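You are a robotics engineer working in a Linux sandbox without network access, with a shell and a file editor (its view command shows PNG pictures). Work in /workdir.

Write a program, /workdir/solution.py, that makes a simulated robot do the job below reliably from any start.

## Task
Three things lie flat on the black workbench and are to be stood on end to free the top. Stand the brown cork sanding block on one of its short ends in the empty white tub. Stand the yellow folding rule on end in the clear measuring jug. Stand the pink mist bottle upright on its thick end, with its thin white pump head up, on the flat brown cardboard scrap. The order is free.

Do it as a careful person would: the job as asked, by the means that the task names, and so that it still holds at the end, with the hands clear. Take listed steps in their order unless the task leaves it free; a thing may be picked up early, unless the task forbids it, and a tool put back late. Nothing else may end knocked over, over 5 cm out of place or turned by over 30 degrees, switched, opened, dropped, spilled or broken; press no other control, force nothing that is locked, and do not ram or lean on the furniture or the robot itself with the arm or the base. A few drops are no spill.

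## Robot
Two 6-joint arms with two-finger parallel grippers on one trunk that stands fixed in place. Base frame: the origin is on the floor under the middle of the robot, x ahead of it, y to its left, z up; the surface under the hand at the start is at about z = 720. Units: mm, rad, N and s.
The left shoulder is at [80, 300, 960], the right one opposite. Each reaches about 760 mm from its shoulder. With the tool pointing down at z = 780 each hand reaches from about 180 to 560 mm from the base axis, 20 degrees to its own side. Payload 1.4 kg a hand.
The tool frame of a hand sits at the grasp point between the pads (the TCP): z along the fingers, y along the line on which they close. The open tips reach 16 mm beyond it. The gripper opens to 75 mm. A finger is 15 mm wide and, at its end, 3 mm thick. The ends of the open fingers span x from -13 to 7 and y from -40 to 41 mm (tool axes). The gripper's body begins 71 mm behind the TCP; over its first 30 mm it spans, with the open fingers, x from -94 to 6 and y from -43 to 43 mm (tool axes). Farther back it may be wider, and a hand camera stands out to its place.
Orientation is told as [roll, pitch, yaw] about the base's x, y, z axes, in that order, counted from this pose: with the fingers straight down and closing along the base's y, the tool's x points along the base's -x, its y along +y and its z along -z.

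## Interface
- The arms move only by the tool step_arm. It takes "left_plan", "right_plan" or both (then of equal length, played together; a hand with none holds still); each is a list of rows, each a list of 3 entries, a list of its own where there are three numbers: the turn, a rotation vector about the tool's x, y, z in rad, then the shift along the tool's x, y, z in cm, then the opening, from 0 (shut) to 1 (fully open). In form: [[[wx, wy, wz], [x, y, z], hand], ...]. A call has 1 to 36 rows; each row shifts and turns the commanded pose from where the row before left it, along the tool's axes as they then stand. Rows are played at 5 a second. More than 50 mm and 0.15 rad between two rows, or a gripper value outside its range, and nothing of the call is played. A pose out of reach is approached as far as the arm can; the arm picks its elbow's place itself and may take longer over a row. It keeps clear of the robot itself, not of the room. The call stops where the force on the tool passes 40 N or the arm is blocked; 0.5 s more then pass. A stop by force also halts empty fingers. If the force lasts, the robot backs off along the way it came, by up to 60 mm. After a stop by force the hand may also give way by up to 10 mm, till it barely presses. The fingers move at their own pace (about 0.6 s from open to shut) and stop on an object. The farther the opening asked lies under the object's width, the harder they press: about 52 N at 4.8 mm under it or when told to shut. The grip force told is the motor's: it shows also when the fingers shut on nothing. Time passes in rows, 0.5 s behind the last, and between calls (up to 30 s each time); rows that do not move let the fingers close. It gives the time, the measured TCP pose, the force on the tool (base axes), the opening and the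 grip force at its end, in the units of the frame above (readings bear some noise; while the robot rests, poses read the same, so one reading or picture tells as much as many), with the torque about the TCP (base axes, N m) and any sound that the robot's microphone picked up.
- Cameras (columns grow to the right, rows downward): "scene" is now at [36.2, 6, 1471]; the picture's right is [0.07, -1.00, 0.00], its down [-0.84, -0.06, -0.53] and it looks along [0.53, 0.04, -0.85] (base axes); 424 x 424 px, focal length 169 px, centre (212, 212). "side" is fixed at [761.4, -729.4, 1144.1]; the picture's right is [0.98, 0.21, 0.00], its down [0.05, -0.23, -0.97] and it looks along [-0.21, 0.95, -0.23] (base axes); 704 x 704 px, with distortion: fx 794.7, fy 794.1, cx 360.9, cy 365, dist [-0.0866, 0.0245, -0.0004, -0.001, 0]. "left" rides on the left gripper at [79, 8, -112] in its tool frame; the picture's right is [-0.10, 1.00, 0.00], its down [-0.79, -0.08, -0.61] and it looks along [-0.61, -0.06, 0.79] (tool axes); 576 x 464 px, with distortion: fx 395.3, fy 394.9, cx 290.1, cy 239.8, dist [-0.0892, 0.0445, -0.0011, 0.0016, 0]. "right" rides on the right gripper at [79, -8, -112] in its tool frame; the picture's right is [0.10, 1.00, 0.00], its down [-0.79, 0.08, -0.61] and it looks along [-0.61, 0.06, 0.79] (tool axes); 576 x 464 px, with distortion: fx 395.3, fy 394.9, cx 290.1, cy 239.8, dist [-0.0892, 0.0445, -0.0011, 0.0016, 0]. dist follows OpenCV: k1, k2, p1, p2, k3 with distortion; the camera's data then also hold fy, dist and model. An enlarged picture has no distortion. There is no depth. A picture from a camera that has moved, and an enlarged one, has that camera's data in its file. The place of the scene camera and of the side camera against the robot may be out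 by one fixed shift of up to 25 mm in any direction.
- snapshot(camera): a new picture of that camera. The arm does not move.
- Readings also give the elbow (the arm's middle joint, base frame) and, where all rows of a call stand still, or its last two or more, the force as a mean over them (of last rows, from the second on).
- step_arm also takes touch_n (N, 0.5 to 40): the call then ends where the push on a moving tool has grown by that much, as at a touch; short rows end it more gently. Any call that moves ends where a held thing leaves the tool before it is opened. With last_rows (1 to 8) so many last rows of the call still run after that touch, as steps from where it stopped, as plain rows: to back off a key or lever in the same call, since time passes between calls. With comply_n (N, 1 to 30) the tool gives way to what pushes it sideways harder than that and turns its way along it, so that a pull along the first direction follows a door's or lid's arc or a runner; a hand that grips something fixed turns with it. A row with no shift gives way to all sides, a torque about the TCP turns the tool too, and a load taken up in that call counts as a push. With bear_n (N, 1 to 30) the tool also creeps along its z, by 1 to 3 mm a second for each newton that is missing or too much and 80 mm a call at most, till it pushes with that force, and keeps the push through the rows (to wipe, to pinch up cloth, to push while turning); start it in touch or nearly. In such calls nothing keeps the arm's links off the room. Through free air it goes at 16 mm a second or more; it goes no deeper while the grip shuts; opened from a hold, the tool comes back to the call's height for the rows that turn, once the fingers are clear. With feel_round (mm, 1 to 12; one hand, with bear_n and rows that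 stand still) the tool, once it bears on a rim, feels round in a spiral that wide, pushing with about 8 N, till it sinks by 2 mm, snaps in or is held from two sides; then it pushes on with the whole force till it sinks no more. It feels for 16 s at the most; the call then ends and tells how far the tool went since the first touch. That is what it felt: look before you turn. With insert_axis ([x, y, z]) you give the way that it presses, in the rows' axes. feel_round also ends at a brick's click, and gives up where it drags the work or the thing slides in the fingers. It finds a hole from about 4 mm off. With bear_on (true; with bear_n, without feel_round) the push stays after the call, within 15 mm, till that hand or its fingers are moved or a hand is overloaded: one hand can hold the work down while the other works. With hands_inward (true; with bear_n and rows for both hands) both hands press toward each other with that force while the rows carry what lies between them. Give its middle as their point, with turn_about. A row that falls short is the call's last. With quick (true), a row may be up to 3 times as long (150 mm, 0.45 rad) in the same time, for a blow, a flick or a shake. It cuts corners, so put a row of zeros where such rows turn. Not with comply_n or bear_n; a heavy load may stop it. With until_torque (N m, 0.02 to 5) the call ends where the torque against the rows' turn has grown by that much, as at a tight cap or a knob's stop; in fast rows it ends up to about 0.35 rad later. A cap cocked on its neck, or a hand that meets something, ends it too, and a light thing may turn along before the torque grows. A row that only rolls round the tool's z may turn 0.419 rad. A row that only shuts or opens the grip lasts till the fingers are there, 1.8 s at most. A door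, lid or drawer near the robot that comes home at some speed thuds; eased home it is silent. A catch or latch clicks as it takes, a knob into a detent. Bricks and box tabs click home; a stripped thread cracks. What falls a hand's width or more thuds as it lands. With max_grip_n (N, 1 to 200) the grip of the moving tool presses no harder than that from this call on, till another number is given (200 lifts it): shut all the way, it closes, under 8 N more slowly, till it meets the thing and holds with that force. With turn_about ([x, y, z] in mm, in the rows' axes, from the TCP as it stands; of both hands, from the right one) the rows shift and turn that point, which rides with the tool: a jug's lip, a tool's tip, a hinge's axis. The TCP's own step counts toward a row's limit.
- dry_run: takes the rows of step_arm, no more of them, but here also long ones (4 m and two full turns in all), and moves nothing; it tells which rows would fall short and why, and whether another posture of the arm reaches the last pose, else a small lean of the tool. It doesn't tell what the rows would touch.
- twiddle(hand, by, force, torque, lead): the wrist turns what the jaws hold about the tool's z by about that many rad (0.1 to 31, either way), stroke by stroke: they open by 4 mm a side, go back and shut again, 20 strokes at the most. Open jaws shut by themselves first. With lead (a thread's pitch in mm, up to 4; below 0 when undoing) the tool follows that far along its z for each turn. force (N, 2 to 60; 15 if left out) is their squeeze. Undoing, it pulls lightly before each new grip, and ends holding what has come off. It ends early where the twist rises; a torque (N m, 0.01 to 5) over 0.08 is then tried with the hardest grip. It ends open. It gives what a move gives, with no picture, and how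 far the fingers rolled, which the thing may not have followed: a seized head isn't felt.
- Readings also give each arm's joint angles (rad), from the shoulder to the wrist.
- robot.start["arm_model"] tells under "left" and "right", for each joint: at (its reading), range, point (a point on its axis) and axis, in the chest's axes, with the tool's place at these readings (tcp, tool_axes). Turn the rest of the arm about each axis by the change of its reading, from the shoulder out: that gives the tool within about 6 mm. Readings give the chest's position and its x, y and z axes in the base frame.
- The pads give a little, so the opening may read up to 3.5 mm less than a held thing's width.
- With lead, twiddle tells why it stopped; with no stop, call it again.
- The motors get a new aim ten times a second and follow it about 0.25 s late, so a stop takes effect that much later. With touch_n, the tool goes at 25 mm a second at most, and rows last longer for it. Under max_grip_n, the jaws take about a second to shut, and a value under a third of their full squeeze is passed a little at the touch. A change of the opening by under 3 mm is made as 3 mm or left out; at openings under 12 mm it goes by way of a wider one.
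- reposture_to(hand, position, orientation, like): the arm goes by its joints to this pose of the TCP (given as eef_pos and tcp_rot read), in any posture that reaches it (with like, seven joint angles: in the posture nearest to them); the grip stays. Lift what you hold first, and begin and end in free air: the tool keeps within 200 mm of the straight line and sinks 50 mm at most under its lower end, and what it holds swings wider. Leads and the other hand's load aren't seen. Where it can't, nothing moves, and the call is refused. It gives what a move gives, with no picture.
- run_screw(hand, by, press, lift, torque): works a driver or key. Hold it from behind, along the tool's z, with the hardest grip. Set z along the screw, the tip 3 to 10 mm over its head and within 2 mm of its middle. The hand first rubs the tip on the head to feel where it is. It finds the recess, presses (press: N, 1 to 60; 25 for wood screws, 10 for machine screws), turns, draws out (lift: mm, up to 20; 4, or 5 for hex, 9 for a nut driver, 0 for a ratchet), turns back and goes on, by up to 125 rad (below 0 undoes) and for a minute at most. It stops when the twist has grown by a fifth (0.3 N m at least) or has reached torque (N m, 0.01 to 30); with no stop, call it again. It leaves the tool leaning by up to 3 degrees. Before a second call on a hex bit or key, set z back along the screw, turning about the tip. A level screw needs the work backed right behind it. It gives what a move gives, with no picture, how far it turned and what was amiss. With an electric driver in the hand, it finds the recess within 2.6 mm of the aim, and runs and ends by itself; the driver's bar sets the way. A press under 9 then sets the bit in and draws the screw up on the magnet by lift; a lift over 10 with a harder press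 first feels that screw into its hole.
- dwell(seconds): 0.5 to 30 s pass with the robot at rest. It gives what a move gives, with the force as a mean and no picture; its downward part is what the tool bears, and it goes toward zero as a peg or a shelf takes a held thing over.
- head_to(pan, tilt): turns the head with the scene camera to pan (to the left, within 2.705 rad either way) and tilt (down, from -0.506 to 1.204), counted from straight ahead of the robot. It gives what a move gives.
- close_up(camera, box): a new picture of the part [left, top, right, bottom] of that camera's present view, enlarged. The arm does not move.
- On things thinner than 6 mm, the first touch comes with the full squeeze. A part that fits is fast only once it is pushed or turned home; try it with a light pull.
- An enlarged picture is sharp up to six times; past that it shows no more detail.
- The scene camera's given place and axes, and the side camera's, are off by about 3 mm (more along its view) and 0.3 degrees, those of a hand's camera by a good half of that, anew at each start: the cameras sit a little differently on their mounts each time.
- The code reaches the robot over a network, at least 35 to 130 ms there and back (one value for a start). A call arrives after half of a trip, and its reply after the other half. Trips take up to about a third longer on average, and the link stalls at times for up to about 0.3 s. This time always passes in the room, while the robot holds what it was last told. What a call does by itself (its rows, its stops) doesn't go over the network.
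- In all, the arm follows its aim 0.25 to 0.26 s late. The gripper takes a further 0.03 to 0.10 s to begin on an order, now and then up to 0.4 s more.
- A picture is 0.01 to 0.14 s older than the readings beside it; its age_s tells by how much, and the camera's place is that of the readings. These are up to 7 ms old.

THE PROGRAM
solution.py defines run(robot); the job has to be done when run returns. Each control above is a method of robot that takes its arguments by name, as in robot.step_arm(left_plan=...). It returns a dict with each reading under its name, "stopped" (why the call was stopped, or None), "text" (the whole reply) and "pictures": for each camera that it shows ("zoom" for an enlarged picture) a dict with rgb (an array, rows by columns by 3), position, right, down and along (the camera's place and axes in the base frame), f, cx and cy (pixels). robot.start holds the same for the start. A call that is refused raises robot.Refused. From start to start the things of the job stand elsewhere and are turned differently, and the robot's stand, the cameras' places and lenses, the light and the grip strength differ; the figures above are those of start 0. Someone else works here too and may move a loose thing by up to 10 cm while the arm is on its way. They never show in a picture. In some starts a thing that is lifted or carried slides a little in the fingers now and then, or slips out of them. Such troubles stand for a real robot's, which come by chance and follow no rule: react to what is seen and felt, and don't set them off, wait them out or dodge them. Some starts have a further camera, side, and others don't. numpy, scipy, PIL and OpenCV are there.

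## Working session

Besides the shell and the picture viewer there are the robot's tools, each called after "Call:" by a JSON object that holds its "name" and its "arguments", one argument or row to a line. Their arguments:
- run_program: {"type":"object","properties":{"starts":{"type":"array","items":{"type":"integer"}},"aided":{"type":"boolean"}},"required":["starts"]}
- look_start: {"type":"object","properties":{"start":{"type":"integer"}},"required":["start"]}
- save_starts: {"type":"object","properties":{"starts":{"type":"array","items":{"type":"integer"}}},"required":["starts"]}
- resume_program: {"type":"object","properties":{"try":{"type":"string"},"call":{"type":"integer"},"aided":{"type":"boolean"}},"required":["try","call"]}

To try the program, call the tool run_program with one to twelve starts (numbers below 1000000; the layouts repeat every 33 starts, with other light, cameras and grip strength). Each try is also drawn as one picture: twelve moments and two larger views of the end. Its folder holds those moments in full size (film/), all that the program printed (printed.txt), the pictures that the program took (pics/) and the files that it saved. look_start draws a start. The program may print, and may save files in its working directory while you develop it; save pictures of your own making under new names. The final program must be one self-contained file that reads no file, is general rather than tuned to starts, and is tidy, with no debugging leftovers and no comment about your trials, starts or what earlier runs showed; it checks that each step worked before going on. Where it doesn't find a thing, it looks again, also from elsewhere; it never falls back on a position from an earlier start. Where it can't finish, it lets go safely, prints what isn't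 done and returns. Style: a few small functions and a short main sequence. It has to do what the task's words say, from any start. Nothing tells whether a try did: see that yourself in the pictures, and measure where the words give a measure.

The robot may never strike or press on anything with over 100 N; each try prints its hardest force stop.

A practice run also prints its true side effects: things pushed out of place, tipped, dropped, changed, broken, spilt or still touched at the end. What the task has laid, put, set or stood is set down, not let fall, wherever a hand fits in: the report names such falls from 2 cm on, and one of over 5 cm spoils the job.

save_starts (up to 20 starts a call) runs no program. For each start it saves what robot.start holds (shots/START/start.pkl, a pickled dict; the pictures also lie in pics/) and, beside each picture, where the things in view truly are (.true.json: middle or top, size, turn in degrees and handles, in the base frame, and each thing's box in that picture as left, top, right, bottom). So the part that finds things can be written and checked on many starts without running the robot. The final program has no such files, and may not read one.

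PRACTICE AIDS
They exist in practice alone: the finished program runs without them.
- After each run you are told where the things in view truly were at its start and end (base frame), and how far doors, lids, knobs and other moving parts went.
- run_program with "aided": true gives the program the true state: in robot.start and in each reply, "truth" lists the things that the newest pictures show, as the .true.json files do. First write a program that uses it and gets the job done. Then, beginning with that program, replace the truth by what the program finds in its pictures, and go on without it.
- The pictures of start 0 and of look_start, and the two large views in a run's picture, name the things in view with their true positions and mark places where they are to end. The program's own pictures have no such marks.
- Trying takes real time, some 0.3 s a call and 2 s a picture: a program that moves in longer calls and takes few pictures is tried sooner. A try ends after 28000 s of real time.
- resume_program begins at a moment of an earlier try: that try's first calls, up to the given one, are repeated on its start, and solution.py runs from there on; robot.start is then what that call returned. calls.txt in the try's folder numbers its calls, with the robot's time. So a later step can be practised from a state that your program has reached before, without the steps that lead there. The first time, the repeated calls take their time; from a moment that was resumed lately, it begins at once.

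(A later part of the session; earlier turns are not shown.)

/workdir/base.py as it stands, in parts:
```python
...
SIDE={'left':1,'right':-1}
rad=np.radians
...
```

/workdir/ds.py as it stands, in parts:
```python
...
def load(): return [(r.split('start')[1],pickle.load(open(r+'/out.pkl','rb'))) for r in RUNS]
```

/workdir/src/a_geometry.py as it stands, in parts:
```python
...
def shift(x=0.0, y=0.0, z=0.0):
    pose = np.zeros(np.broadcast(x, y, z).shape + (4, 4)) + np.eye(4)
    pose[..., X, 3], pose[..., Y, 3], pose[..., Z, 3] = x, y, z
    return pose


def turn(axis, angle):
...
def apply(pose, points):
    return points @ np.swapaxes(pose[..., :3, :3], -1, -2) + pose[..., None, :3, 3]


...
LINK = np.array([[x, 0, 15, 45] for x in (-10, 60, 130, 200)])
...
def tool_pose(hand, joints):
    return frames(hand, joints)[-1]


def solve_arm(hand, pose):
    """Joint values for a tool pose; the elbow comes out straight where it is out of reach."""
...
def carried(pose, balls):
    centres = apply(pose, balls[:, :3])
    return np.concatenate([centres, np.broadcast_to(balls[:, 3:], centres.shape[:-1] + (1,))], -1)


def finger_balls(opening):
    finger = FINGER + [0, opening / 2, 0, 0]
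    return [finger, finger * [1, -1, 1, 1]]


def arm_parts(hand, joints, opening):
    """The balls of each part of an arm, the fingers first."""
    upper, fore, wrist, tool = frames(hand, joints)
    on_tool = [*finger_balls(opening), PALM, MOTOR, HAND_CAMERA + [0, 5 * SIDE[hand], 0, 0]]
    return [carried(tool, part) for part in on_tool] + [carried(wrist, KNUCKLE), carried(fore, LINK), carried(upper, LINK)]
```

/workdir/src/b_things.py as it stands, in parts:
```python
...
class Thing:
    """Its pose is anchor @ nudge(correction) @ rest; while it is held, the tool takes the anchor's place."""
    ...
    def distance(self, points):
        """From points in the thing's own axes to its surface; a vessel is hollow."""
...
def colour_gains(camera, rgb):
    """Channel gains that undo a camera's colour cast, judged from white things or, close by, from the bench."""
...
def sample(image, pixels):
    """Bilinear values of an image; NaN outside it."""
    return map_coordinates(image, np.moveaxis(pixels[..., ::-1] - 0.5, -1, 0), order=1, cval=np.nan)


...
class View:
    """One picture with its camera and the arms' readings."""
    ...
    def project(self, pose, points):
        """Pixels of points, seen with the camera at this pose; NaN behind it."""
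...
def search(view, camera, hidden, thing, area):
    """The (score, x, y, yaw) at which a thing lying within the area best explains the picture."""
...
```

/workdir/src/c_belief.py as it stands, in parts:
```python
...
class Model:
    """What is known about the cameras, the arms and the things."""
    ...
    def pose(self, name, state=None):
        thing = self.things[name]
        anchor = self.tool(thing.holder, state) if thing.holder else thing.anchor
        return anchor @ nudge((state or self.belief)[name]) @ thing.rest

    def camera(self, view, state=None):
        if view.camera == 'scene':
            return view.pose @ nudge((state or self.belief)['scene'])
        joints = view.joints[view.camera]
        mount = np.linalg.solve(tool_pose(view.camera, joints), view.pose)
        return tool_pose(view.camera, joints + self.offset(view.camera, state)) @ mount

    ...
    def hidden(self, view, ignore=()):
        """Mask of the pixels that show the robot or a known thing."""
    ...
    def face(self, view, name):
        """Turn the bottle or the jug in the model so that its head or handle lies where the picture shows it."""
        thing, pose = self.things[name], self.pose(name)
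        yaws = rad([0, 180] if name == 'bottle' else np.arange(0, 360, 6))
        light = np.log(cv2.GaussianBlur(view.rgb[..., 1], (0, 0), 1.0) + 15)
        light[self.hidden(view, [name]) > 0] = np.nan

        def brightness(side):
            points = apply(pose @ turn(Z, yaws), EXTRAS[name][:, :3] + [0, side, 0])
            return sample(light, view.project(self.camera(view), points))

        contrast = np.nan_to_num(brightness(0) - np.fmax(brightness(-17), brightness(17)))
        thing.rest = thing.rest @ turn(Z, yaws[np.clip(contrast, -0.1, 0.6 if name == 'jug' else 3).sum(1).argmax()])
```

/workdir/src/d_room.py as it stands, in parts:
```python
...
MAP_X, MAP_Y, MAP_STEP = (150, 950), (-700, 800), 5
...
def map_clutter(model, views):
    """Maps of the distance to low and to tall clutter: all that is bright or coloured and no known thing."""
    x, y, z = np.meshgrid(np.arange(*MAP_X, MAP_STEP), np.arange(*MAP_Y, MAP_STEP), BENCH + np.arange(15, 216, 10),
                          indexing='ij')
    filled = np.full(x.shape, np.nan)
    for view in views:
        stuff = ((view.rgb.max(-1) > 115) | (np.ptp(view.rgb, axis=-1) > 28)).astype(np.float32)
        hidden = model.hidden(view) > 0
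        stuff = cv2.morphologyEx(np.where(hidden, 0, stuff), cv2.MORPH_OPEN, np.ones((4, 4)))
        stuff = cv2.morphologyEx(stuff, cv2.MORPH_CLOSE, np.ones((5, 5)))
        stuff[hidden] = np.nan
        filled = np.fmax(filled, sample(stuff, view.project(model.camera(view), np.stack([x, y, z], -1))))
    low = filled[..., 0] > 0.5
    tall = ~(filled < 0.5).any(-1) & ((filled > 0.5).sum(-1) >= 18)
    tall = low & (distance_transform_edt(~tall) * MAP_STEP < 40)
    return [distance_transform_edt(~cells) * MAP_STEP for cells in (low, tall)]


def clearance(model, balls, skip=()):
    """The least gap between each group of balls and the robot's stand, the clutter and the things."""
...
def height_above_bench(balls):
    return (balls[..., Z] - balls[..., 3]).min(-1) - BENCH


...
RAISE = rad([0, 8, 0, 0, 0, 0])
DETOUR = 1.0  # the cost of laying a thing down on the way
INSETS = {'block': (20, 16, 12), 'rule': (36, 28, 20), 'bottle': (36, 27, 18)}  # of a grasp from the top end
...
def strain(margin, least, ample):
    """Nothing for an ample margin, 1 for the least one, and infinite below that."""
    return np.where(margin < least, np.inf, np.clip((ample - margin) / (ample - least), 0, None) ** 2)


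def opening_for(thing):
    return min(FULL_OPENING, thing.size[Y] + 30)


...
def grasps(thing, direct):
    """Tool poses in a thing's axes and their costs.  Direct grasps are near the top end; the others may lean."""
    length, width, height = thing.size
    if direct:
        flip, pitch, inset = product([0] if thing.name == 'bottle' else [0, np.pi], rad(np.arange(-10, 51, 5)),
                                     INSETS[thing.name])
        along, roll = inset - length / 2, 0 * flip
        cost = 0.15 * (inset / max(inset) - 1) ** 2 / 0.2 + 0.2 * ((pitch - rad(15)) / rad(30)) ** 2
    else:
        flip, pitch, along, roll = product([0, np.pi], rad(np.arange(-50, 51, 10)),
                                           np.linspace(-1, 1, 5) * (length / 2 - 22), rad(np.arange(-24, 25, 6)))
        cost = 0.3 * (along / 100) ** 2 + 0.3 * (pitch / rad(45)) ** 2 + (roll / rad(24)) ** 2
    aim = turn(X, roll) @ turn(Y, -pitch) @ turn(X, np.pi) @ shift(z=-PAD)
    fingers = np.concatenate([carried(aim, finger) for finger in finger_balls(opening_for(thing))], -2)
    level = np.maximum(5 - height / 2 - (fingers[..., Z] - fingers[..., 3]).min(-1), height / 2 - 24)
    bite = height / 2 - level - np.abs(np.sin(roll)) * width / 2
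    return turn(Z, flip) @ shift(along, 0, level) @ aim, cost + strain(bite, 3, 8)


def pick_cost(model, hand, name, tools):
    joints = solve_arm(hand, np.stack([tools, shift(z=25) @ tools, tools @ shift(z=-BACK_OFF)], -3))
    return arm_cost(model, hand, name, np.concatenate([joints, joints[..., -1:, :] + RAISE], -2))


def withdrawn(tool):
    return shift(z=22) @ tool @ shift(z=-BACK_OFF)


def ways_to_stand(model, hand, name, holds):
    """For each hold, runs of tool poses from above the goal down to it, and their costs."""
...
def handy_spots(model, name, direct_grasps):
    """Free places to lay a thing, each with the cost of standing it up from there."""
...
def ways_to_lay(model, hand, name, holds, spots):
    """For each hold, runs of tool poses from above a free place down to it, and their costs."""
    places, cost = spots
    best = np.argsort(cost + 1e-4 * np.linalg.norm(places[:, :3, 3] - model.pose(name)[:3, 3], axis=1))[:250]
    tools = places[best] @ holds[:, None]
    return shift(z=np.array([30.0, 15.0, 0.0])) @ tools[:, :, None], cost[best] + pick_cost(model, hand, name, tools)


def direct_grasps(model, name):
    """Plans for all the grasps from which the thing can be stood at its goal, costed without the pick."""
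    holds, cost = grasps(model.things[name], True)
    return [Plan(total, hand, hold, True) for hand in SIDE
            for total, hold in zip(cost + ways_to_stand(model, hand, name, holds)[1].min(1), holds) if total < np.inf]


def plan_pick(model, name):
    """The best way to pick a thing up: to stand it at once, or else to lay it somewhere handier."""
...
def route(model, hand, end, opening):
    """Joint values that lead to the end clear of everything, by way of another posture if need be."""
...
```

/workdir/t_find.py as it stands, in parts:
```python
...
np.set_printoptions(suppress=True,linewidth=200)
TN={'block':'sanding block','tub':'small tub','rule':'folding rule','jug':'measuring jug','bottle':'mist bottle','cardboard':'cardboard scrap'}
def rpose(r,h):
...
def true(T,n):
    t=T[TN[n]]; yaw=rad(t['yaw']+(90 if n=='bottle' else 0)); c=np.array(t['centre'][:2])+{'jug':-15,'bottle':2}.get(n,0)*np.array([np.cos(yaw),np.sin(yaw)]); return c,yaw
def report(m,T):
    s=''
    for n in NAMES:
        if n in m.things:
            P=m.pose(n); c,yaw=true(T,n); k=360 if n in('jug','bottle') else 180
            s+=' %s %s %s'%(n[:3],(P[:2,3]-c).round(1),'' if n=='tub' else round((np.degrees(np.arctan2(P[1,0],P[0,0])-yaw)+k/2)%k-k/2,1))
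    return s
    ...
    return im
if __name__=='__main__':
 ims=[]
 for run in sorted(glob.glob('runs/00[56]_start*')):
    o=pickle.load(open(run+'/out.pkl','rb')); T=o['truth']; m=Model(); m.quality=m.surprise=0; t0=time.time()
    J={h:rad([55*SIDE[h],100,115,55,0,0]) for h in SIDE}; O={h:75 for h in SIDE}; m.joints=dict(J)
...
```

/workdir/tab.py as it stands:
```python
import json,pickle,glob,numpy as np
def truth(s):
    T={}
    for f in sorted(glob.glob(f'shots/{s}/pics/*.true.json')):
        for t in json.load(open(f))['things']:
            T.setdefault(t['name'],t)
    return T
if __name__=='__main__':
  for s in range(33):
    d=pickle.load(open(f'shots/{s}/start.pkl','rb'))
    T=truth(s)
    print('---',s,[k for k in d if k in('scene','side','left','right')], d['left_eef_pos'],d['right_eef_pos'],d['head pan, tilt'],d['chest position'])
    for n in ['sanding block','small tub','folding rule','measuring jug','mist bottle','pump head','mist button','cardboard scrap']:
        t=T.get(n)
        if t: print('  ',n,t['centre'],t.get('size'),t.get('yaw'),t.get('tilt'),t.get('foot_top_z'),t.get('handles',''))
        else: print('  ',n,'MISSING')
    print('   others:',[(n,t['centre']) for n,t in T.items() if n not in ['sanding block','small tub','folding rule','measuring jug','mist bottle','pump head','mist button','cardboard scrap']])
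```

View /workdir/m.png

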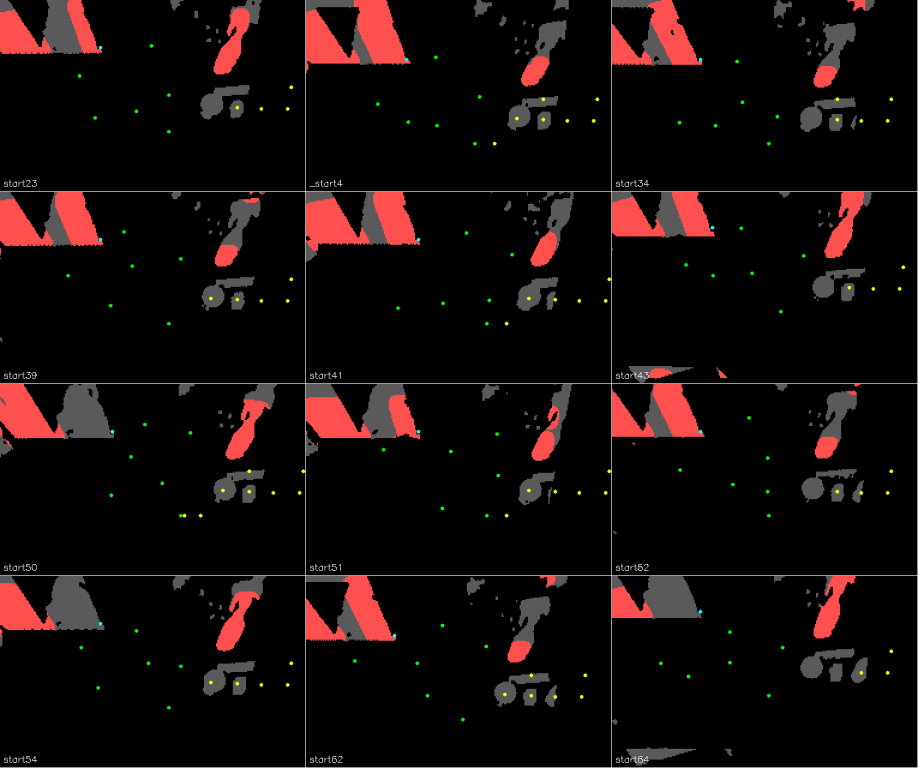

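```bash
cd /workdir; python - <<'E'
s=open('src/d_room.py').read()
s=s.replace("""    tall = ~(filled < 0.5).any(-1) & ((filled > 0.5).sum(-1) >= 18)
    tall = low & (distance_transform_edt(~tall) * MAP_STEP < 40)
""","""    columns = low & ~(filled < 0.5).any(-1) & ((filled > 0.5).sum(-1) >= 18)
    count, patches = cv2.connectedComponents(low.astype(np.uint8))
    tall = (np.bincount(patches[columns], minlength=count) >= 4)[patches]
""")
open('src/d_room.py','w').write(s)
E
cat > t_jug.py <<'E'
from t_find import *
ims=[]
for run in sorted(glob.glob('runs/00[56]_start*')):
    o=pickle.load(open(run+'/out.pkl','rb')); T=o['truth']; m=Model(); m.quality=0; t0=time.time()
    J={h:rad([55*SIDE[h],100,115,55,0,0]) for h in SIDE}; O={h:75 for h in SIDE}; m.joints=dict(J)
    g=colour_gains('scene',o['wide'][1]['rgb'])
    W=[View('scene',p,g,J,O) for p in o['wide']]; line=run[-7:]
    for n in ('tub','jug'):
        th=Thing(n); (sc,x,y,yaw),k=max((search(v,m.camera(v),m.hidden(v),th,(230,900,-420,620)),k) for k,v in enumerate(W))
        m.put(th,shift(x,y,BENCH),turn(Z,yaw)@shift(z=th.size[2]/2),LYING)
        ok=m.fit(W[k],n)
    v=W[k]; m.face(v,n); print(line,report(m,T))
    c=v.project(m.camera(v),m.pose(n)[None,:3,3])[0].astype(int)
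    im=cv2.resize((255*(v.picture['rgb']/255)**0.7).astype(np.uint8),None,fx=2,fy=2)
    P=m.pose(n); P[:3,:3]=turn(Z,true(T,n)[1])[:3,:3]
    for Q,col in((P,(0,255,0)),(m.pose(n),(255,0,0))):
        for u in v.project(m.camera(v),apply(Q,HANDLE[:,:3])): cv2.circle(im,tuple((2*u).astype(int)),1,col,-1)
    im=np.pad(im,((160,160),(160,160),(0,0)))[2*c[1]:2*c[1]+320,2*c[0]:2*c[0]+320]; ims.append(im)
cv2.imwrite('m.png',np.vstack([np.hstack(ims[k:k+4]) for k in range(0,12,4)])[:,:,::-1])
E
python t_jug.py >/dev/null
```

```text
(no output)
```

View /workdir/m.png

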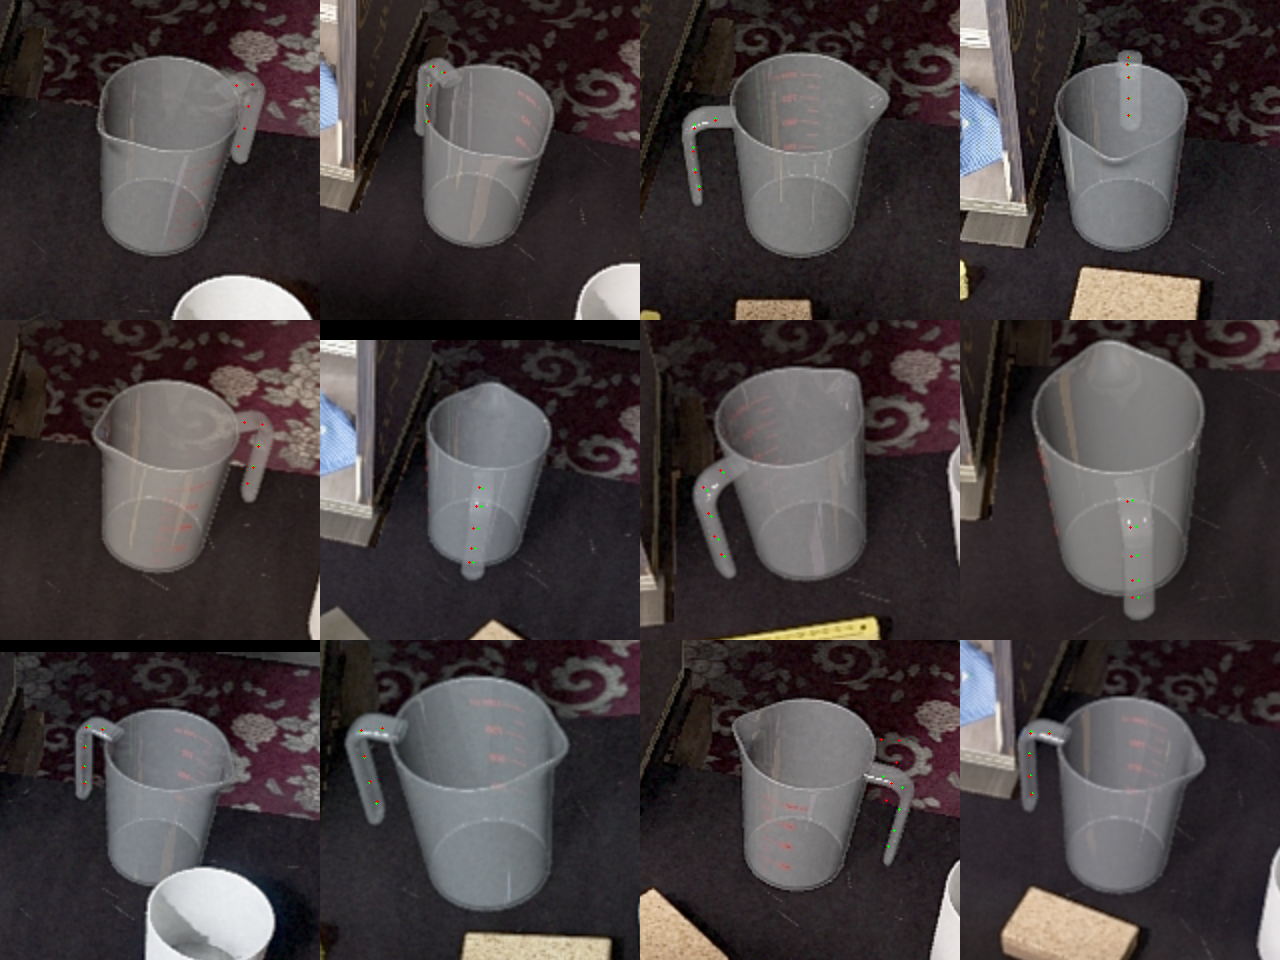

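```bash
cd /workdir; python - <<'E'
s=open('src/c_belief.py').read()
a=s.index("        thing, pose = self.things[name], self.pose(name)\n        yaws")
s=s[:a]+'''        thing, pose, camera = self.things[name], self.pose(name), self.camera(view)
        yaws = rad([0, 180] if name == 'bottle' else np.arange(0, 360, 4))
        size = int(34 * view.picture['f'] / np.linalg.norm(pose[:3, 3] - camera[:3, 3]))
        ridges = cv2.morphologyEx(np.log(view.rgb[..., 1] + 15), cv2.MORPH_TOPHAT,
                                  cv2.getStructuringElement(cv2.MORPH_ELLIPSE, (size, size)))
        ridges[self.hidden(view, [name]) > 0] = np.nan
        points = np.linspace(EXTRAS[name][:-1, :3], EXTRAS[name][1:, :3], 4).reshape(-1, 3)
        seen = np.nan_to_num(sample(ridges, view.project(camera, apply(pose @ turn(Z, yaws), points))), nan=0.05)
        thing.rest = thing.rest @ turn(Z, yaws[np.log(seen + 0.02).sum(1).argmax()])


'''
open('src/c_belief.py','w').write(s)
E
python t_map.py | sed 's/q.*bot/bot/;s/car.*//'
```

```text
start23 bot [-6.9  1.7] 0.4 jug [-6.1  3.4] -128.1 
_start4 bot [-2.4 -3.8] 0.0 jug [-3.4 -5.8] 6.7 
start34 bot [-8.9  4. ] -0.2 jug [-7.7  3. ] 2.8 
start39 bot [-5.9 -2.6] 0.2 jug [-6.4 -1.6] -1.5 
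start41 bot [-3.2  4.8] -0.0 jug [-3.   4.1] -6.1 
start43 bot [-16.5   3.2] 0.1 jug [-20.7   1.8] -124.6 
start50 bot [-8.6 -1.3] 0.2 jug [-10.1   0.1] -5.0 
start51 bot [-12.    0.6] -0.1 jug [-12.7   0.1] -161.2 
start52 bot [-4.6 -2.4] -0.1 jug [-5.4 -2.3] -12.8 
start54 bot [-7.7 -7.8] 0.1 jug [-6.7 -8.4] -1.0 
start62 bot [-5.4  3.6] -0.2 jug [-5.4  2.5] 7.1 
start64 bot [-4.6  1.8] 0.3 jug [-5.9  1.8] -3.2 <string>:486: RuntimeWarning: invalid value encountered in log
```

```bash
cd /workdir; python - <<'E'
s=open('src/c_belief.py').read()
a=s.index("        size = int(34")
s=s[:a]+'''        light = np.log(cv2.GaussianBlur(view.rgb[..., 1], (0, 0), 1.2) + 15)
        spine = view.project(camera, apply(pose @ turn(Z, yaws), EXTRAS[name][:, :3]))
        across = np.diff(spine, axis=1)[..., ::-1] * [1, -1]
        across *= 16 * view.picture['f'] / np.linalg.norm(pose[:3, 3] - camera[:3, 3]) / np.linalg.norm(across, axis=-1)[..., None]
        middle, left, right = (sample(light, np.linspace(spine[:, :-1], spine[:, 1:], 4) + side * across) for side in (0, 1, -1))
        contrast = np.nan_to_num(middle - np.maximum(left, right))
        thing.rest = thing.rest @ turn(Z, yaws[np.clip(contrast, -0.2, 0.3).sum((0, 2)).argmax()])


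'''
open('src/c_belief.py','w').write(s)
E
python t_map.py | sed 's/q.*bot/bot/;s/car.*//'
```

```text
start23 bot [-6.9  1.7] 0.4 jug [-6.1  3.4] -4.1 
_start4 bot [-2.4 -3.8] 0.0 jug [-3.4 -5.8] 2.7 
start34 bot [-8.9  4. ] -0.2 jug [-7.7  3. ] 2.8 
start39 bot [-5.9 -2.6] 0.2 jug [-6.4 -1.6] -1.5 
start41 bot [-3.2  4.8] -0.0 jug [-3.   4.1] -6.1 
start43 bot [-16.5   3.2] 0.1 jug [-20.7   1.8] -0.6 
start50 bot [-8.6 -1.3] 0.2 jug [-10.1   0.1] -1.0 
start51 bot [-12.    0.6] -0.1 jug [-12.7   0.1] -1.2 
start52 bot [-4.6 -2.4] -0.1 jug [-5.4 -2.3] 3.2 
start54 bot [-7.7 -7.8] 0.1 jug [-6.7 -8.4] 3.0 
start62 bot [-5.4  3.6] -0.2 jug [-5.4  2.5] -0.9 
start64 bot [-4.6  1.8] 0.3 jug [-5.9  1.8] 0.8 
```

```bash
cd /workdir; cat > t_plan.py <<'E'
from t_find import *
from tab import truth
READY=rad([0,95,105,60,0,0]); PARK=lambda h:rad([55*SIDE[h],100,115,55,0,0])
def world(s):
    T=truth(s); m=Model(); m.joints={h:PARK(h) for h in SIDE}
    for n in NAMES:
        th=Thing(n); c,yaw=true(T,n); m.put(th,shift(*c,BENCH),turn(Z,yaw)@shift(z=th.size[2]/2),LYING)
    bx,by=T['mist bottle']['centre'][:2]
    x,y=np.meshgrid(np.arange(*MAP_X,MAP_STEP),np.arange(*MAP_Y,MAP_STEP),indexing='ij'); x=x-bx; y=y-by
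    tall=((x>335)&(y>275)&(y<700))
    d=np.array([bx+280-36,by-226-6.]); d/=np.linalg.norm(d); u=(x-280)*d[0]+(y+226)*d[1]; w=-(x-280)*d[1]+(y+226)*d[0]
    tall|=np.hypot(np.minimum(u,0),w)<40
    low=tall|(np.hypot(x-105,y+176)<48)|((y<-215)&(x>50)&(x<210))
    m.clutter=[distance_transform_edt(~c)*MAP_STEP for c in(low,tall)]
    return m
def desc(m,n,p):
    H=p.hold; pitch=np.degrees(np.arcsin(H[0,2]*np.sign(H[0,0]))); return '%s%s a%d b%d u%d c%.2f'%(p.hand[0],'' if p.direct else '*',round(pitch),round(np.degrees(np.arcsin(H[2,1]))),H[0,3],p.cost)
if __name__=='__main__':
 for s in ([int(a) for a in sys.argv[1:]] or range(33)):
    m=world(s); line='%2d'%s; t0=time.time()
    for n in JOBS:
        line+=' | '
        try:
          for k in range(3):
            p=plan_pick(m,n); h=p.hand; line+=desc(m,n,p); th=m.things[n]
            q=solve_arm(h,m.pose(n)@p.hold@shift(z=-BACK_OFF))+RAISE
            line+='v'*(len(route(m,h,q,75))-1)
            tool=shift(z=25)@m.pose(n)@p.hold; m.joints[h]=solve_arm(h,tool)+RAISE
            m.put(th,None,np.linalg.inv(p.hold),IN_HAND,h)
            tools,c=ways_to_stand(m,h,n,p.hold[None]) if p.direct else ways_to_lay(m,h,n,p.hold[None],handy_spots(m,n,direct_grasps(m,n)))
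            way=tools[0,c[0].argmin()]; line+='(%.2f)'%c.min()
            line+='v'*(len(route(m,h,solve_arm(h,way[0]),40))-1)
            m.put(th,way[-1]@np.linalg.inv(p.hold),np.eye(4),LYING)
            m.joints[h]=solve_arm(h,withdrawn(way[-1]) if p.direct else way[-1]@shift(z=-BACK_OFF))
            line+='v'*(len(route(m,h,PARK(h),60))-1); m.joints[h]=PARK(h)
            if p.direct: break
            line+=' > '
        except Setback as e: line+=' !! %s'%e; m.joints={h:PARK(h) for h in SIDE}; m.things[n].holder and m.things.pop(n)
    print(line,'%.0fs'%(time.time()-t0),flush=True)
E
(python t_plan.py $(seq 0 16) > p1.txt 2>&1 & python t_plan.py $(seq 17 32) > p2.txt 2>&1; wait); cat p1.txt p2.txt
```

```text
 0 | r* a-10 b0 u18 c1.94v(0.79)v !! the right arm has no free way | l a10 b0 u-91 c0.72v(0.32)vv | r a30 b0 u-22 c1.27v(0.12)vv 8s
 1 | l* a-10 b0 u-2 c2.21v(1.06)vv > l a35 b0 u-49 c0.85v(0.57)vv | l a0 b0 u81 c0.43v(0.26)v !! the left arm has no free way | l* a10 b6 u-32 c2.23v(1.02)vv > l a30 b0 u-22 c0.90v(0.78)v !! the left arm has no free way 16s
 2 | l* a10 b0 u-35 c2.46v(1.13)vv > r a15 b0 u46 c0.84v(0.62)vv | l a-10 b0 u-79 c0.57v(0.16)vv | l* a0 b0 u-15 c2.07v(0.94)vv > r a20 b0 u-38 c0.82v(0.51)vv 11s
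 3 | l* a10 b0 u2 c2.07v(0.87)v !! the left arm has no free way | l a5 b0 u82 c0.36v(0.22)vv | r a30 b0 u-22 c0.94v(0.21)vv 7s
 4 | l* a10 b0 u18 c2.07v(0.94)vv > l a35 b0 u-49 c0.73v(0.37)vv | l* a0 b0 u0 c1.65v(0.52)vv > l a5 b0 u-82 c0.40v(0.25)v !! the left arm has no free way | r a30 b0 u-22 c1.33v(0.18)vv 20s
 5 | l a25 b0 u48 c0.85v(0.43)vv | l* a-30 b0 u5 c2.04v(0.74)vv > l a15 b0 u84 c0.55v(0.43) !! the left arm has no free way | l* a0 b0 u-15 c1.53v(0.40)vv > r a25 b0 u-30 c0.28v(0.10)vv 14s
 6 |  !! no hand can get at the block | l a10 b0 u-83 c0.70v(0.29)vv | r a30 b0 u-22 c0.92v(0.19)vv 4s
 7 | r* a0 b0 u16 c1.87v(0.74)vv > r a35 b0 u-49 c0.60v(0.30)v !! the right arm has no free way | l* a-20 b6 u4 c1.76v(0.49)vv > l a5 b0 u-82 c0.36v(0.22)vv | r a25 b0 u-21 c0.68v(0.22)vv 15s
 8 | r* a0 b0 u16 c2.07v(0.93)vv > r a25 b0 u-48 c0.81 !! the right arm has no free way | l a-5 b0 u80 c0.67v(0.44)vv | r a25 b0 u-21 c0.77v(0.32)vv 7s
 9 | l a35 b0 u49 c1.58v(0.32)vv | l* a-10 b0 u-2 c1.97v(0.80)vv > l a-5 b0 u-80 c0.67v(0.45)vv | r a30 b0 u-22 c1.07v(0.34)vv 8s
10 | l* a-30 b0 u-5 c2.13v(0.82)vv > r a35 b0 u-49 c0.67v(0.31)vv | l* a-30 b0 u-5 c2.10v(0.81)vv > l a0 b0 u-81 c0.67v(0.48) !! the left arm has no free way | r a15 b0 u-37 c1.63v(0.96)vv 10s
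11 | l a25 b0 u-48 c1.21v(0.55)vv | l* a-10 b0 u2 c1.70v(0.47)vv > l a0 b0 u-81 c0.34v(0.17)vv | r a30 b0 u-22 c1.33v(0.18)vv 10s
12 | l* a10 b-6 u-14 c2.16v(0.96)vv > r a15 b0 u-46 c0.85v(0.60)vv | l a0 b0 u-81 c0.61v(0.18)vv | r a30 b0 u-22 c0.89v(0.16)vv 7s
13 | l* a-30 b-6 u-39 c3.01v(1.45)vv > r a10 b0 u-45 c1.30v(0.98)vv | l* a30 b6 u53 c2.10v(0.68)vv > l a5 b0 u-82 c0.60v(0.44)vv | r a25 b0 u-30 c1.36v(0.23)vv 9s
14 | l a30 b0 u49 c0.98v(0.42)vv | l* a-20 b0 u4 c1.74v(0.50)vv > l a-5 b0 u-80 c0.37v(0.16)vv | l* a0 b0 u-15 c1.65v(0.52)vv > r a25 b0 u-21 c0.40v(0.26)vv 12s
15 | r a35 b0 u49 c0.72v(0.43)v !! the right arm has no free way | l* a-10 b0 u2 c1.71 !! the left arm has no free way | r a30 b0 u-22 c1.31v(0.16)vv 7s
16 | l a20 b0 u-43 c1.14v(0.84)vv | l* a-10 b0 u-2 c1.80v(0.64)vv > l a5 b0 u-82 c0.51v(0.35)vv | r a30 b0 u-22 c0.88 !! the right arm has no free way 8s
17 | r* a-20 b0 u-20 c2.10v(0.87)vv > r a25 b0 u-48 c0.75v(0.51)vv | l* a10 b-18 u49 c2.59v(0.79)vv > l a-5 b0 u-80 c0.67v(0.44)vv | r a25 b0 u-21 c0.64v(0.18)vv 11s
18 | r* a-10 b6 u35 c2.19v(0.94)vv > r a25 b0 u48 c0.70v(0.46)vv | l* a10 b-18 u49 c2.35v(0.52)vv > l a5 b0 u-82 c0.39v(0.25)vv | r a25 b0 u-21 c0.85v(0.40)vv 16s
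19 | l* a-10 b6 u-18 c2.03v(0.80)vv > l a30 b0 u-49 c0.66v(0.41)vv | l* a-20 b0 u4 c2.00v(0.80)vv > l a-5 b0 u-80 c0.68v(0.46)vv | l* a0 b0 u-15 c1.57v(0.44)vv > r a25 b0 u-21 c0.32v(0.18)vv 18s
20 | r* a-20 b0 u-4 c2.17v(0.96)v !! the right arm has no free way | l* a10 b18 u2 c2.33v(0.61)vv > l a0 b0 u-81 c0.46v(0.28)vv | r a30 b0 u-22 c0.92v(0.19)vv 9s
21 | l* a10 b-12 u-35 c2.34v(0.73)vv > l a35 b0 u49 c0.61v(0.30)vv | l* a20 b12 u4 c2.09v(0.47)vv > l a5 b0 u-82 c0.37v(0.21)vv | r a30 b0 u-22 c0.85v(0.11)vv 19s
22 | l* a10 b-12 u18 c2.50v(0.85)vv > r a25 b0 u-48 c0.71v(0.48)vv | l* a30 b-6 u53 c2.10v(0.71)vv > l a-5 b0 u-80 c0.59v(0.38)vv | l* a0 b0 u-15 c1.99v(0.86)vv > l a25 b0 u-21 c0.74v(0.63)v !! the left arm has no free way 12s
23 | l* a0 b0 u-16 c1.91v(0.79)vv > l a35 b0 u49 c0.66v(0.38)vv | l a15 b0 u-92 c1.34v(0.42)vv | r a30 b0 u-22 c0.85v(0.12)vv 13s
24 | r* a-10 b0 u35 c2.10v(0.91)vv > r a35 b0 u49 c0.68v(0.38)vv | l a0 b0 u-81 c0.38v(0.18)vv | r a25 b0 u-21 c0.64v(0.18)vv 9s
25 | r* a10 b0 u2 c2.00v(0.87)v !! the right arm has no free way | l* a0 b0 u-47 c1.71v(0.51)vv > l a5 b0 u-82 c0.39v(0.23)vv | r a30 b0 u-22 c1.33v(0.19)vv 14s
26 | l* a10 b0 u-2 c2.11v(0.95)v !! the left arm has no free way | l a-10 b0 u79 c0.74v(0.17)vv | l* a0 b0 u-15 c2.01v(0.88)vv > l a25 b0 u-21 c0.76v(0.65)vv 8s
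27 | l a15 b0 u38 c1.96v(1.31)vv | l a-10 b0 u79 c0.49v(0.21)vv | r a30 b0 u-22 c1.44v(0.30)vv 7s
28 | r* a-10 b0 u2 c2.14v(0.98)vv > r a15 b0 u-46 c0.82 !! the right arm has no free way | l a-10 b0 u79 c0.59v(0.13)vv | r a30 b0 u-22 c0.85v(0.12)vv 6s
29 | l a15 b0 u-46 c0.81v(0.59)vv | l* a0 b12 u0 c1.86v(0.47)vv > l a0 b0 u-81 c0.35v(0.16)vv | l* a10 b0 u-17 c1.66v(0.52)vv > r a25 b0 u-21 c0.39v(0.28)vv 12s
30 | l* a-30 b0 u-10 c2.59v(1.29)vv > r a15 b0 u-46 c1.13v(0.90)vv | l* a30 b12 u53 c2.10v(0.55)vv > l a15 b0 u84 c0.44v(0.33)vv | l* a0 b0 u30 c1.99v(0.83)vv > l a25 b0 u-21 c0.71v(0.60)v !! the left arm has no free way 12s
31 | l* a-10 b6 u-18 c2.19v(0.79)vv > r a35 b0 u-49 c0.63v(0.32)vv | l* a-20 b0 u4 c2.00v(0.78)vv > l a5 b0 u-82 c0.39v(0.25)vv | l* a0 b0 u30 c1.91v(0.76)vv > l a25 b0 u-21 c0.63v(0.52)vv 18s
32 | r a20 b0 u-47 c0.93v(0.54)vv | l a25 b0 u86 c0.68v(0.38) !! the left arm has no free way | r a30 b0 u-22 c1.47v(0.33)vv 5s
```

```bash
cd /workdir; cat > t1.py <<'E'
from t_plan import *
m=world(6)
for q in([55,100,115,55,0,0],[55,105,105,70,0,0],[45,100,100,70,0,0],[0,95,105,60,0,0],[0,95,95,70,0,0]):
    q=rad(q); print(tool_pose('left',q)[:3,3].round(),[clearance(m,b).round() for b in arm_parts('left',q,75)])
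n='block'; P=m.pose(n); print(P.round(2)); print({k:m.pose(k)[:2,3] for k in NAMES})
H,c=grasps(m.things[n],False)
for h in SIDE:
    t=P@H; J=solve_arm(h,np.stack([t, shift(z=25) @ t, t @ shift(z=-BACK_OFF)], -3)); k=strain(np.minimum(J - LOWEST, HIGHEST - J), 0, COMFORT).max(-2).sum(-1)+c
    for i in np.argsort(k)[:5]:
        print(desc(m,n,Plan(k[i],h,H[i],False)),np.degrees(J[i,0]).round(),[min(clearance(m,b,[n]).min(),height_above_bench(b).min()).round() for b in arm_parts(h,J[i],75)])
E
python t1.py
```

```text
[208. 512. 914.] [np.float64(9.0), np.float64(71.0), np.float64(81.0), np.float64(112.0), np.float64(67.0), np.float64(177.0), np.float64(238.0), np.float64(3.0)]
[200. 500. 974.] [np.float64(58.0), np.float64(89.0), np.float64(140.0), np.float64(169.0), np.float64(127.0), np.float64(233.0), np.float64(285.0), np.float64(1.0)]
[249. 489. 979.] [np.float64(84.0), np.float64(128.0), np.float64(153.0), np.float64(188.0), np.float64(132.0), np.float64(255.0), np.float64(290.0), np.float64(3.0)]
[346. 300. 938.] [np.float64(166.0), np.float64(166.0), np.float64(184.0), np.float64(212.0), np.float64(104.0), np.float64(272.0), np.float64(271.0), np.float64(4.0)]
[350. 300. 982.] [np.float64(191.0), np.float64(191.0), np.float64(216.0), np.float64(246.0), np.float64(146.0), np.float64(305.0), np.float64(293.0), np.float64(4.0)]
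[[  0.  -1.   0. 641.]
 [  1.   0.   0.  99.]
 [  0.   0.   1. 735.]
 [  0.   0.   0.   1.]]
{'tub': array([ 670., -104.]), 'block': array([641.,  99.]), 'rule': array([602., 367.]), 'bottle': array([400., -52.]), 'jug': array([768.03653925, 131.95365289]), 'cardboard': array([476., 189.])}
l* a-40 b12 u40 c1.56 [ -9.  10.  18.  63. -38.  79.] [np.float64(21.0), np.float64(5.0), np.float64(49.0), np.float64(69.0), np.float64(-0.0), np.float64(38.0), np.float64(160.0), np.float64(26.0)]
l* a-40 b12 u24 c1.64 [-11.   9.  16.  62. -37.  77.] [np.float64(21.0), np.float64(5.0), np.float64(47.0), np.float64(65.0), np.float64(-0.0), np.float64(40.0), np.float64(156.0), np.float64(26.0)]
l* a-50 b12 u25 c1.67 [ -8.   8.  19.  59. -48.  78.] [np.float64(21.0), np.float64(5.0), np.float64(49.0), np.float64(69.0), np.float64(-26.0), np.float64(31.0), np.float64(157.0), np.float64(27.0)]
l* a-50 b12 u9 c1.68 [-10.   8.  18.  58. -47.  76.] [np.float64(21.0), np.float64(5.0), np.float64(45.0), np.float64(64.0), np.float64(-20.0), np.float64(35.0), np.float64(155.0), np.float64(27.0)]
l* a-50 b12 u42 c1.70 [ -6.   8.  19.  61. -48.  81.] [np.float64(21.0), np.float64(5.0), np.float64(51.0), np.float64(75.0), np.float64(-24.0), np.float64(30.0), np.float64(155.0), np.float64(27.0)]
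r* a-50 b24 u-23 cinf [ 42.  -1.   0. 118. -48. 157.] [np.float64(41.0), np.float64(9.0), np.float64(36.0), np.float64(73.0), np.float64(15.0), np.float64(96.0), np.float64(74.0), np.float64(28.0)]
r* a-50 b18 u-23 cinf [ 42.  -1.   0. 120. -45. 153.] [np.float64(33.0), np.float64(3.0), np.float64(35.0), np.float64(74.0), np.float64(12.0), np.float64(94.0), np.float64(77.0), np.float64(28.0)]
r* a-50 b12 u-23 cinf [ 41.  -1.   0. 121. -42. 149.] [np.float64(26.0), np.float64(-5.0), np.float64(35.0), np.float64(73.0), np.float64(10.0), np.float64(91.0), np.float64(79.0), np.float64(28.0)]
r* a-50 b6 u-23 cinf [ 40.  -1.   0. 123. -39. 145.] [np.float64(19.0), np.float64(-8.0), np.float64(36.0), np.float64(72.0), np.float64(8.0), np.float64(86.0), np.float64(81.0), np.float64(28.0)]
r* a-50 b0 u-23 cinf [ 39.  -2.   0. 125. -36. 142.] [np.float64(12.0), np.float64(-15.0), np.float64(37.0), np.float64(70.0), np.float64(6.0), np.float64(81.0), np.float64(82.0), np.float64(27.0)]
```

```bash
cd /workdir; python - <<'E'
s=open('src/a_geometry.py').read()
s=s.replace("carried(fore, LINK), carried(upper, LINK)]","carried(fore, LINK), carried(upper, LINK[2:])]")
open('src/a_geometry.py','w').write(s)
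s=open('src/d_room.py').read()
s=s.replace("rad(np.arange(-50, 51, 10)),\n                                           np.linspace(-1, 1, 5) * (length / 2 - 22), rad(np.arange(-24, 25, 6)))","rad(np.arange(-50, 51, 5)),\n                                           np.linspace(-1, 1, 5) * (length / 2 - 22), rad(np.arange(-25, 26, 5)))")
open('src/d_room.py','w').write(s)
s=open('t_plan.py').read()
s=s.replace("rad([0,95,105,60,0,0]); PARK=lambda h:rad([55*SIDE[h],100,115,55,0,0])","rad([0,95,95,70,0,0]); PARK=lambda h:rad([50*SIDE[h],102,103,70,0,0])")
open('t_plan.py','w').write(s)
E
(python t_plan.py $(seq 0 16) > p1.txt 2>&1 & python t_plan.py $(seq 17 32) > p2.txt 2>&1; wait); cat p1.txt p2.txt | sed 's/ u[-0-9]*//g;s/ b0//g'
```

```text
 0 | l* a-5 c1.42(0.42)v > r a25 c0.42v(0.27)vv | l a10 c0.32(0.17)vv | r a25 c0.65(0.01)vv 7s
 1 | l* a-10 b-5 c1.41(0.35)vv > l a35 c0.31(0.09)vv | l a0 c0.06(0.00)vv | r* a-5 c1.24v(0.23)vv > l a30 c0.23v(0.18)vv 14s
 2 | l* a-15 b-5 c1.79(0.67)v > r a15 c0.66(0.53)vv | l a-5 c0.45(0.07)vv | l* a0 c1.21(0.21)v > l a30 c0.21(0.16)vv 10s
 3 | l* a10 c1.58(0.54)v > r a20 c0.54(0.41)vv | l a10 c0.01(0.01)vv | r a30 c0.35(0.00)vv 8s
 4 | l* a0 c1.31(0.31)v > l a35 c0.31(0.09)v | l* a-5 c1.01(0.01)v > l a10 c0.01(0.00)vv | r a25 c0.65(0.01)vv 18s
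 5 | l a25 c0.45v(0.28)vv | l* a-25 c1.12(0.00)vv > l a15 c0.00(0.00)vv | l* a0 c1.08(0.08) > r a25 c0.08v(0.01)vv 15s
 6 |  !! no hand can get at the block | l a10 c0.46(0.10)vv | r a30 c0.35(0.00)vv 4s
 7 | r* a-5 c1.32(0.32)v > r a35 c0.32(0.10)vv | l* a-25 c1.13(0.02)vv > l a5 c0.02(0.00)vv | r a30 c0.13(0.00)vv 16s
 8 | r* a-5 c1.33(0.32)v > r a35 c0.32(0.10)vv | l a-5 c0.46(0.33)vv | r a30 c0.13(0.00)vv 8s
 9 | l a35 c1.20(0.09)v | l* a-10 c1.45(0.43)v > l a0 c0.43(0.38)vv | r a30 c0.35v(0.00)vv 8s
10 | l* a-25 c1.47(0.35)v > r a35 c0.35(0.13)v | l* a-20 c1.54(0.41)vv > l a0 c0.41(0.36)vv | r* a0 c1.05(0.05)v > l a30 c0.05(0.00)vv 14s
11 | l a25 c1.02v(0.43)vv | l* a-5 c1.05(0.05)vv > l a0 c0.05(0.00)vv | r a25 c0.65(0.01)vv 10s
12 | l* a0 c1.62(0.62)v > r a15 c0.62(0.50)vv | l a0 c0.43(0.07)vv | r a30 c0.35(0.00)vv 7s
13 | l* a-25 b-10 c2.55(1.11)v > r a10 c1.11(0.98)vv | l* a20 b10 c1.70(0.39)v > l a10 c0.39(0.38)vv | r a25 c0.87(0.01)vv 9s
14 | l a30 c0.62(0.27)vv | l* a-15 c1.14(0.10)vv > l a15 c0.10(0.10)vv | l* a0 c1.05(0.05)vv > r a30 c0.05(0.00)vv 12s
15 | r a35 c0.31v(0.09)vv | l* a-10 c1.01(0.00)vv > l a15 c0.00(0.00)vv | r a25 c0.65(0.01)vv 14s
16 | l a15 c0.73(0.51)v | l* a-10 c1.28(0.27)vv > l a10 c0.27(0.26)vv | r a30 c0.35v(0.00)vv 9s
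17 | r* a-20 c1.62(0.53)v > r a25 c0.53(0.39)vv | l* a15 b-15 c2.09(0.41)v > l a0 c0.41(0.36)vv | r a30 c0.13(0.00)vv 11s
18 | r* a-10 c1.53v(0.48)v > r a25 c0.47(0.32)vv | l* a15 b-20 c1.80(0.01)v > l a10 c0.01(0.00)vv | r a30 c0.13(0.00)vv 16s
19 | r* a5 b5 c1.39v(0.33)v > r a35 c0.33(0.11)vv | l* a-20 c1.52(0.44)vv > l a-5 c0.44(0.36)vv | l* a0 c1.05(0.05) > r a30 c0.05(0.00)vv 17s
20 | r* a-20 c1.56v(0.49)vv > r a25 c0.49(0.35)vv | l* a5 b15 c1.77(0.21)v > l a0 c0.21(0.16)vv | r a30 c0.35(0.00)vv 10s
21 | l* a20 b-10 c1.68(0.32)v > l a35 c0.32(0.10)v | l* a10 b15 c1.50(0.02)v > l a5 c0.02(0.00)vv | r a30 c0.35v(0.00)vv 18s
22 | r* a-20 b-10 c1.83v(0.49)v > r a25 c0.49(0.35)vv | l* a20 b-10 c1.69(0.36)v > l a0 c0.36(0.31)vv | l* a0 c1.16(0.16)v > l a30 c0.16(0.11)vv 13s
23 | l* a-5 c1.32(0.31)v > l a35 c0.31(0.09)v | l a15 c1.00(0.26)vv | r a30 c0.35v(0.00)vv 11s
24 | r* a-15 b5 c1.41(0.33)v > r a35 c0.31(0.09)vv | l a0 c0.14(0.04)vv | r a25 c0.17(0.01)vv 9s
25 | r* a10 c1.34(0.33)vv > r a35 c0.32v(0.10)vv | l* a-15 c1.08(0.05)v > l a5 c0.05(0.03)vv | r a25 c0.65(0.01)vv 15s
26 | l* a0 b5 c1.68(0.64)v > r a15 c0.64(0.52)vv | l a-10 c0.60(0.09)vv | l* a0 c1.17(0.17)v > l a30 c0.17(0.12)vv 9s
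27 | r* a-5 c1.42v(0.40)vv > r a35 c0.32(0.10)vv | l a-10 c0.26(0.08)vv | r a25 c0.65(0.01)vv 9s
28 | r* a-10 c1.58(0.55)v > r a20 c0.55(0.43)vv | l a-10 c0.46(0.08)vv | r a30 c0.35(0.00)vv 7s
29 | l a15 c0.61(0.48)vv | l* a-10 b-10 c1.34(0.05)v > l a0 c0.05(0.00)vv | l* a0 c1.05(0.05)vv > r a30 c0.05(0.00)vv 12s
30 | l* a-20 c2.11(1.02)v > r a15 c1.02(0.90)vv | l* a25 b10 c1.54(0.10)vv > l a10 c0.10(0.10)vv | r* a-5 c1.16(0.15)vv > l a30 c0.15(0.10)vv 14s
31 | l* a0 b-10 c1.50(0.31)v > r a35 c0.31(0.09)v | l* a-25 c1.10(0.01)vv > l a10 c0.01(0.00)vv | r* a-5 c1.12(0.11)vv > l a30 c0.11(0.06)vv 18s
32 | r a20 c0.60v(0.56)vv | l a25 c0.13(0.10)vv | r a25 c0.65(0.01)vv 4s
```

```bash
cd /workdir; cat > t1.py <<'E'
from t_plan import *
m=world(6)
n='block'; P=m.pose(n)
H,c=grasps(m.things[n],False)
for h in ['left']:
    t=P@H; J=solve_arm(h,np.stack([t, shift(z=25) @ t, t @ shift(z=-BACK_OFF)], -3)); k=strain(np.minimum(J - LOWEST, HIGHEST - J), 0, COMFORT).max(-2).sum(-1)+c
    pc=pick_cost(m,h,n,t)
    for i in np.argsort(k)[:14]:
        print(desc(m,n,Plan(k[i],h,H[i],False)),pc[i].round(2),np.degrees(J[i,0]).round(),np.degrees(J[i,:,2]).round(),[int(min(clearance(m,b,[n]).min(),height_above_bench(b).min())) for b in arm_parts(h,J[i],75)])
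    ok=np.flatnonzero(np.isfinite(pc+c)); print(len(ok)); sp=handy_spots(m,n,direct_grasps(m,n))
    print(ways_to_lay(m,h,n,H[ok],sp)[1].min(1))
E
python t1.py
```

```text
l* a-50 b25 u-23 cinf 0.56 [-14.  22.  49.  25. -43.  73.] [49. 50. 58.] [34, 5, 56, 99, 10, 61, 186, 79]
l* a-50 b20 u-23 cinf 0.76 [-13.  18.  40.  35. -44.  72.] [40. 40. 48.] [30, 5, 49, 100, 7, 48, 177, 73]
l* a-50 b15 u-23 cinf 1.22 [-13.  12.  27.  47. -45.  72.] [27. 27. 35.] [25, 5, 43, 66, 4, 34, 162, 62]
l* a-50 b10 u-23 cinf inf [-13.  -1.   0.  65. -46.  72.] [ 0.  0. 14.] [18, 5, 40, 59, 0, 23, 132, 38]
l* a-50 b5 u-23 cinf inf [-12.  -1.   0.  70. -47.  71.] [0. 0. 0.] [12, 5, 52, 67, 1, 22, 132, 39]
l* a-50 b0 u-23 cinf inf [-12.  -1.   0.  75. -48.  71.] [0. 0. 0.] [5, 5, 62, 94, 0, 22, 132, 39]
l* a-50 b-5 u-23 cinf inf [-12.  -0.   0.  80. -50.  71.] [0. 0. 0.] [5, 12, 64, 97, 2, 26, 133, 39]
l* a-50 b-10 u-23 cinf inf [-12.  -0.   0.  86. -51.  72.] [0. 0. 0.] [5, 19, 64, 99, 4, 30, 134, 40]
l* a-50 b-15 u-23 cinf inf [-11.  -0.   0.  91. -52.  72.] [0. 0. 0.] [5, 25, 64, 100, 7, 35, 134, 40]
l* a-50 b-20 u-23 cinf inf [-11.  -0.   0.  96. -53.  72.] [0. 0. 0.] [5, 32, 63, 101, 10, 41, 134, 40]
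l* a-50 b-25 u-23 cinf inf [-11.  -1.   0. 101. -54.  73.] [0. 0. 0.] [6, 39, 63, 101, 12, 48, 134, 40]
l* a-50 b25 u-7 cinf inf [-12.  22.  51.  26. -44.  75.] [51. 51. 58.] [33, 5, 57, 99, -4, 63, 189, 81]
l* a-50 b20 u-7 cinf inf [-12.  19.  41.  36. -45.  74.] [41. 41. 48.] [30, 5, 51, 100, -4, 50, 180, 74]
l* a-50 b15 u-7 cinf inf [-11.  13.  29.  47. -46.  74.] [29. 29. 36.] [25, 5, 44, 67, -4, 37, 166, 64]
0
[]
```

```bash
cd /workdir; python - <<'E'
s=open('src/d_room.py').read()
a=s.index("    fingers = np.concatenate([carried(aim"); b=s.index("def pick_cost")
s=s[:a]+'''    opening = opening_for(thing)
    drop = -BENCH - height_above_bench(carried(aim, np.vstack(finger_balls(opening))))
    level = np.maximum(drop + 5 - height / 2, height / 2 - 24)
    bite = height / 2 - level + drop - np.abs(np.sin(roll)) * (opening + width) / 2  # of the upper finger
    holds = turn(Z, flip) @ shift(along, 0, level) @ aim
    camera = carried(holds, HAND_CAMERA)
    return holds, cost + strain(bite, 5, 16) + strain((thing.distance(camera[..., :3]) - camera[..., 3]).min(-1), 5, 20)


'''+s[b:]
s=s.replace("cost = 0.15 * (inset / max(inset) - 1) ** 2 / 0.2 +","cost = 0.75 * (inset / max(inset) - 1) ** 2 +")
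s=s.replace("DETOUR = 1.0 ","DETOUR = 1.2 ")
open('src/d_room.py','w').write(s)
E
python t_plan.py 6 13 21 31 18 17| sed 's/ u[-0-9]*//g;s/ b0//g'
```

```text
 6 | l* a-30 b15 c3.03(0.35)v > r a35 c0.31(0.09)vv | l a10 c0.46(0.10)vv | r a30 c0.35(0.00)vv 7s
13 | l* a-25 b-10 c2.81(1.11)v > r a10 c1.11(0.98)vv | l* a20 b10 c1.90(0.39)v > l a10 c0.39(0.38)vv | r a25 c0.87(0.01)vv 7s
21 | l* a20 b-10 c1.95(0.32)v > l a35 c0.32(0.10)v | l* a10 b15 c1.70(0.02)v > l a5 c0.02(0.00)vv | r a30 c0.35v(0.00)vv 14s
31 | l* a0 b-10 c1.77(0.31)v > r a35 c0.31(0.09)v | l* a-25 c1.30(0.01)vv > l a10 c0.01(0.00)vv | r* a-5 c1.32(0.11)vv > l a30 c0.11(0.06)vv 16s
18 | r* a-10 c1.73v(0.48)v > r a25 c0.47(0.32)vv | l* a15 b-20 c2.00(0.01)v > l a10 c0.01(0.00)vv | r a30 c0.13(0.00)vv 13s
17 | r* a-20 c1.82(0.53)v > r a25 c0.53(0.39)vv | l* a15 b-15 c2.29(0.41)v > l a0 c0.41(0.36)vv | r a30 c0.13(0.00)vv 9s
```

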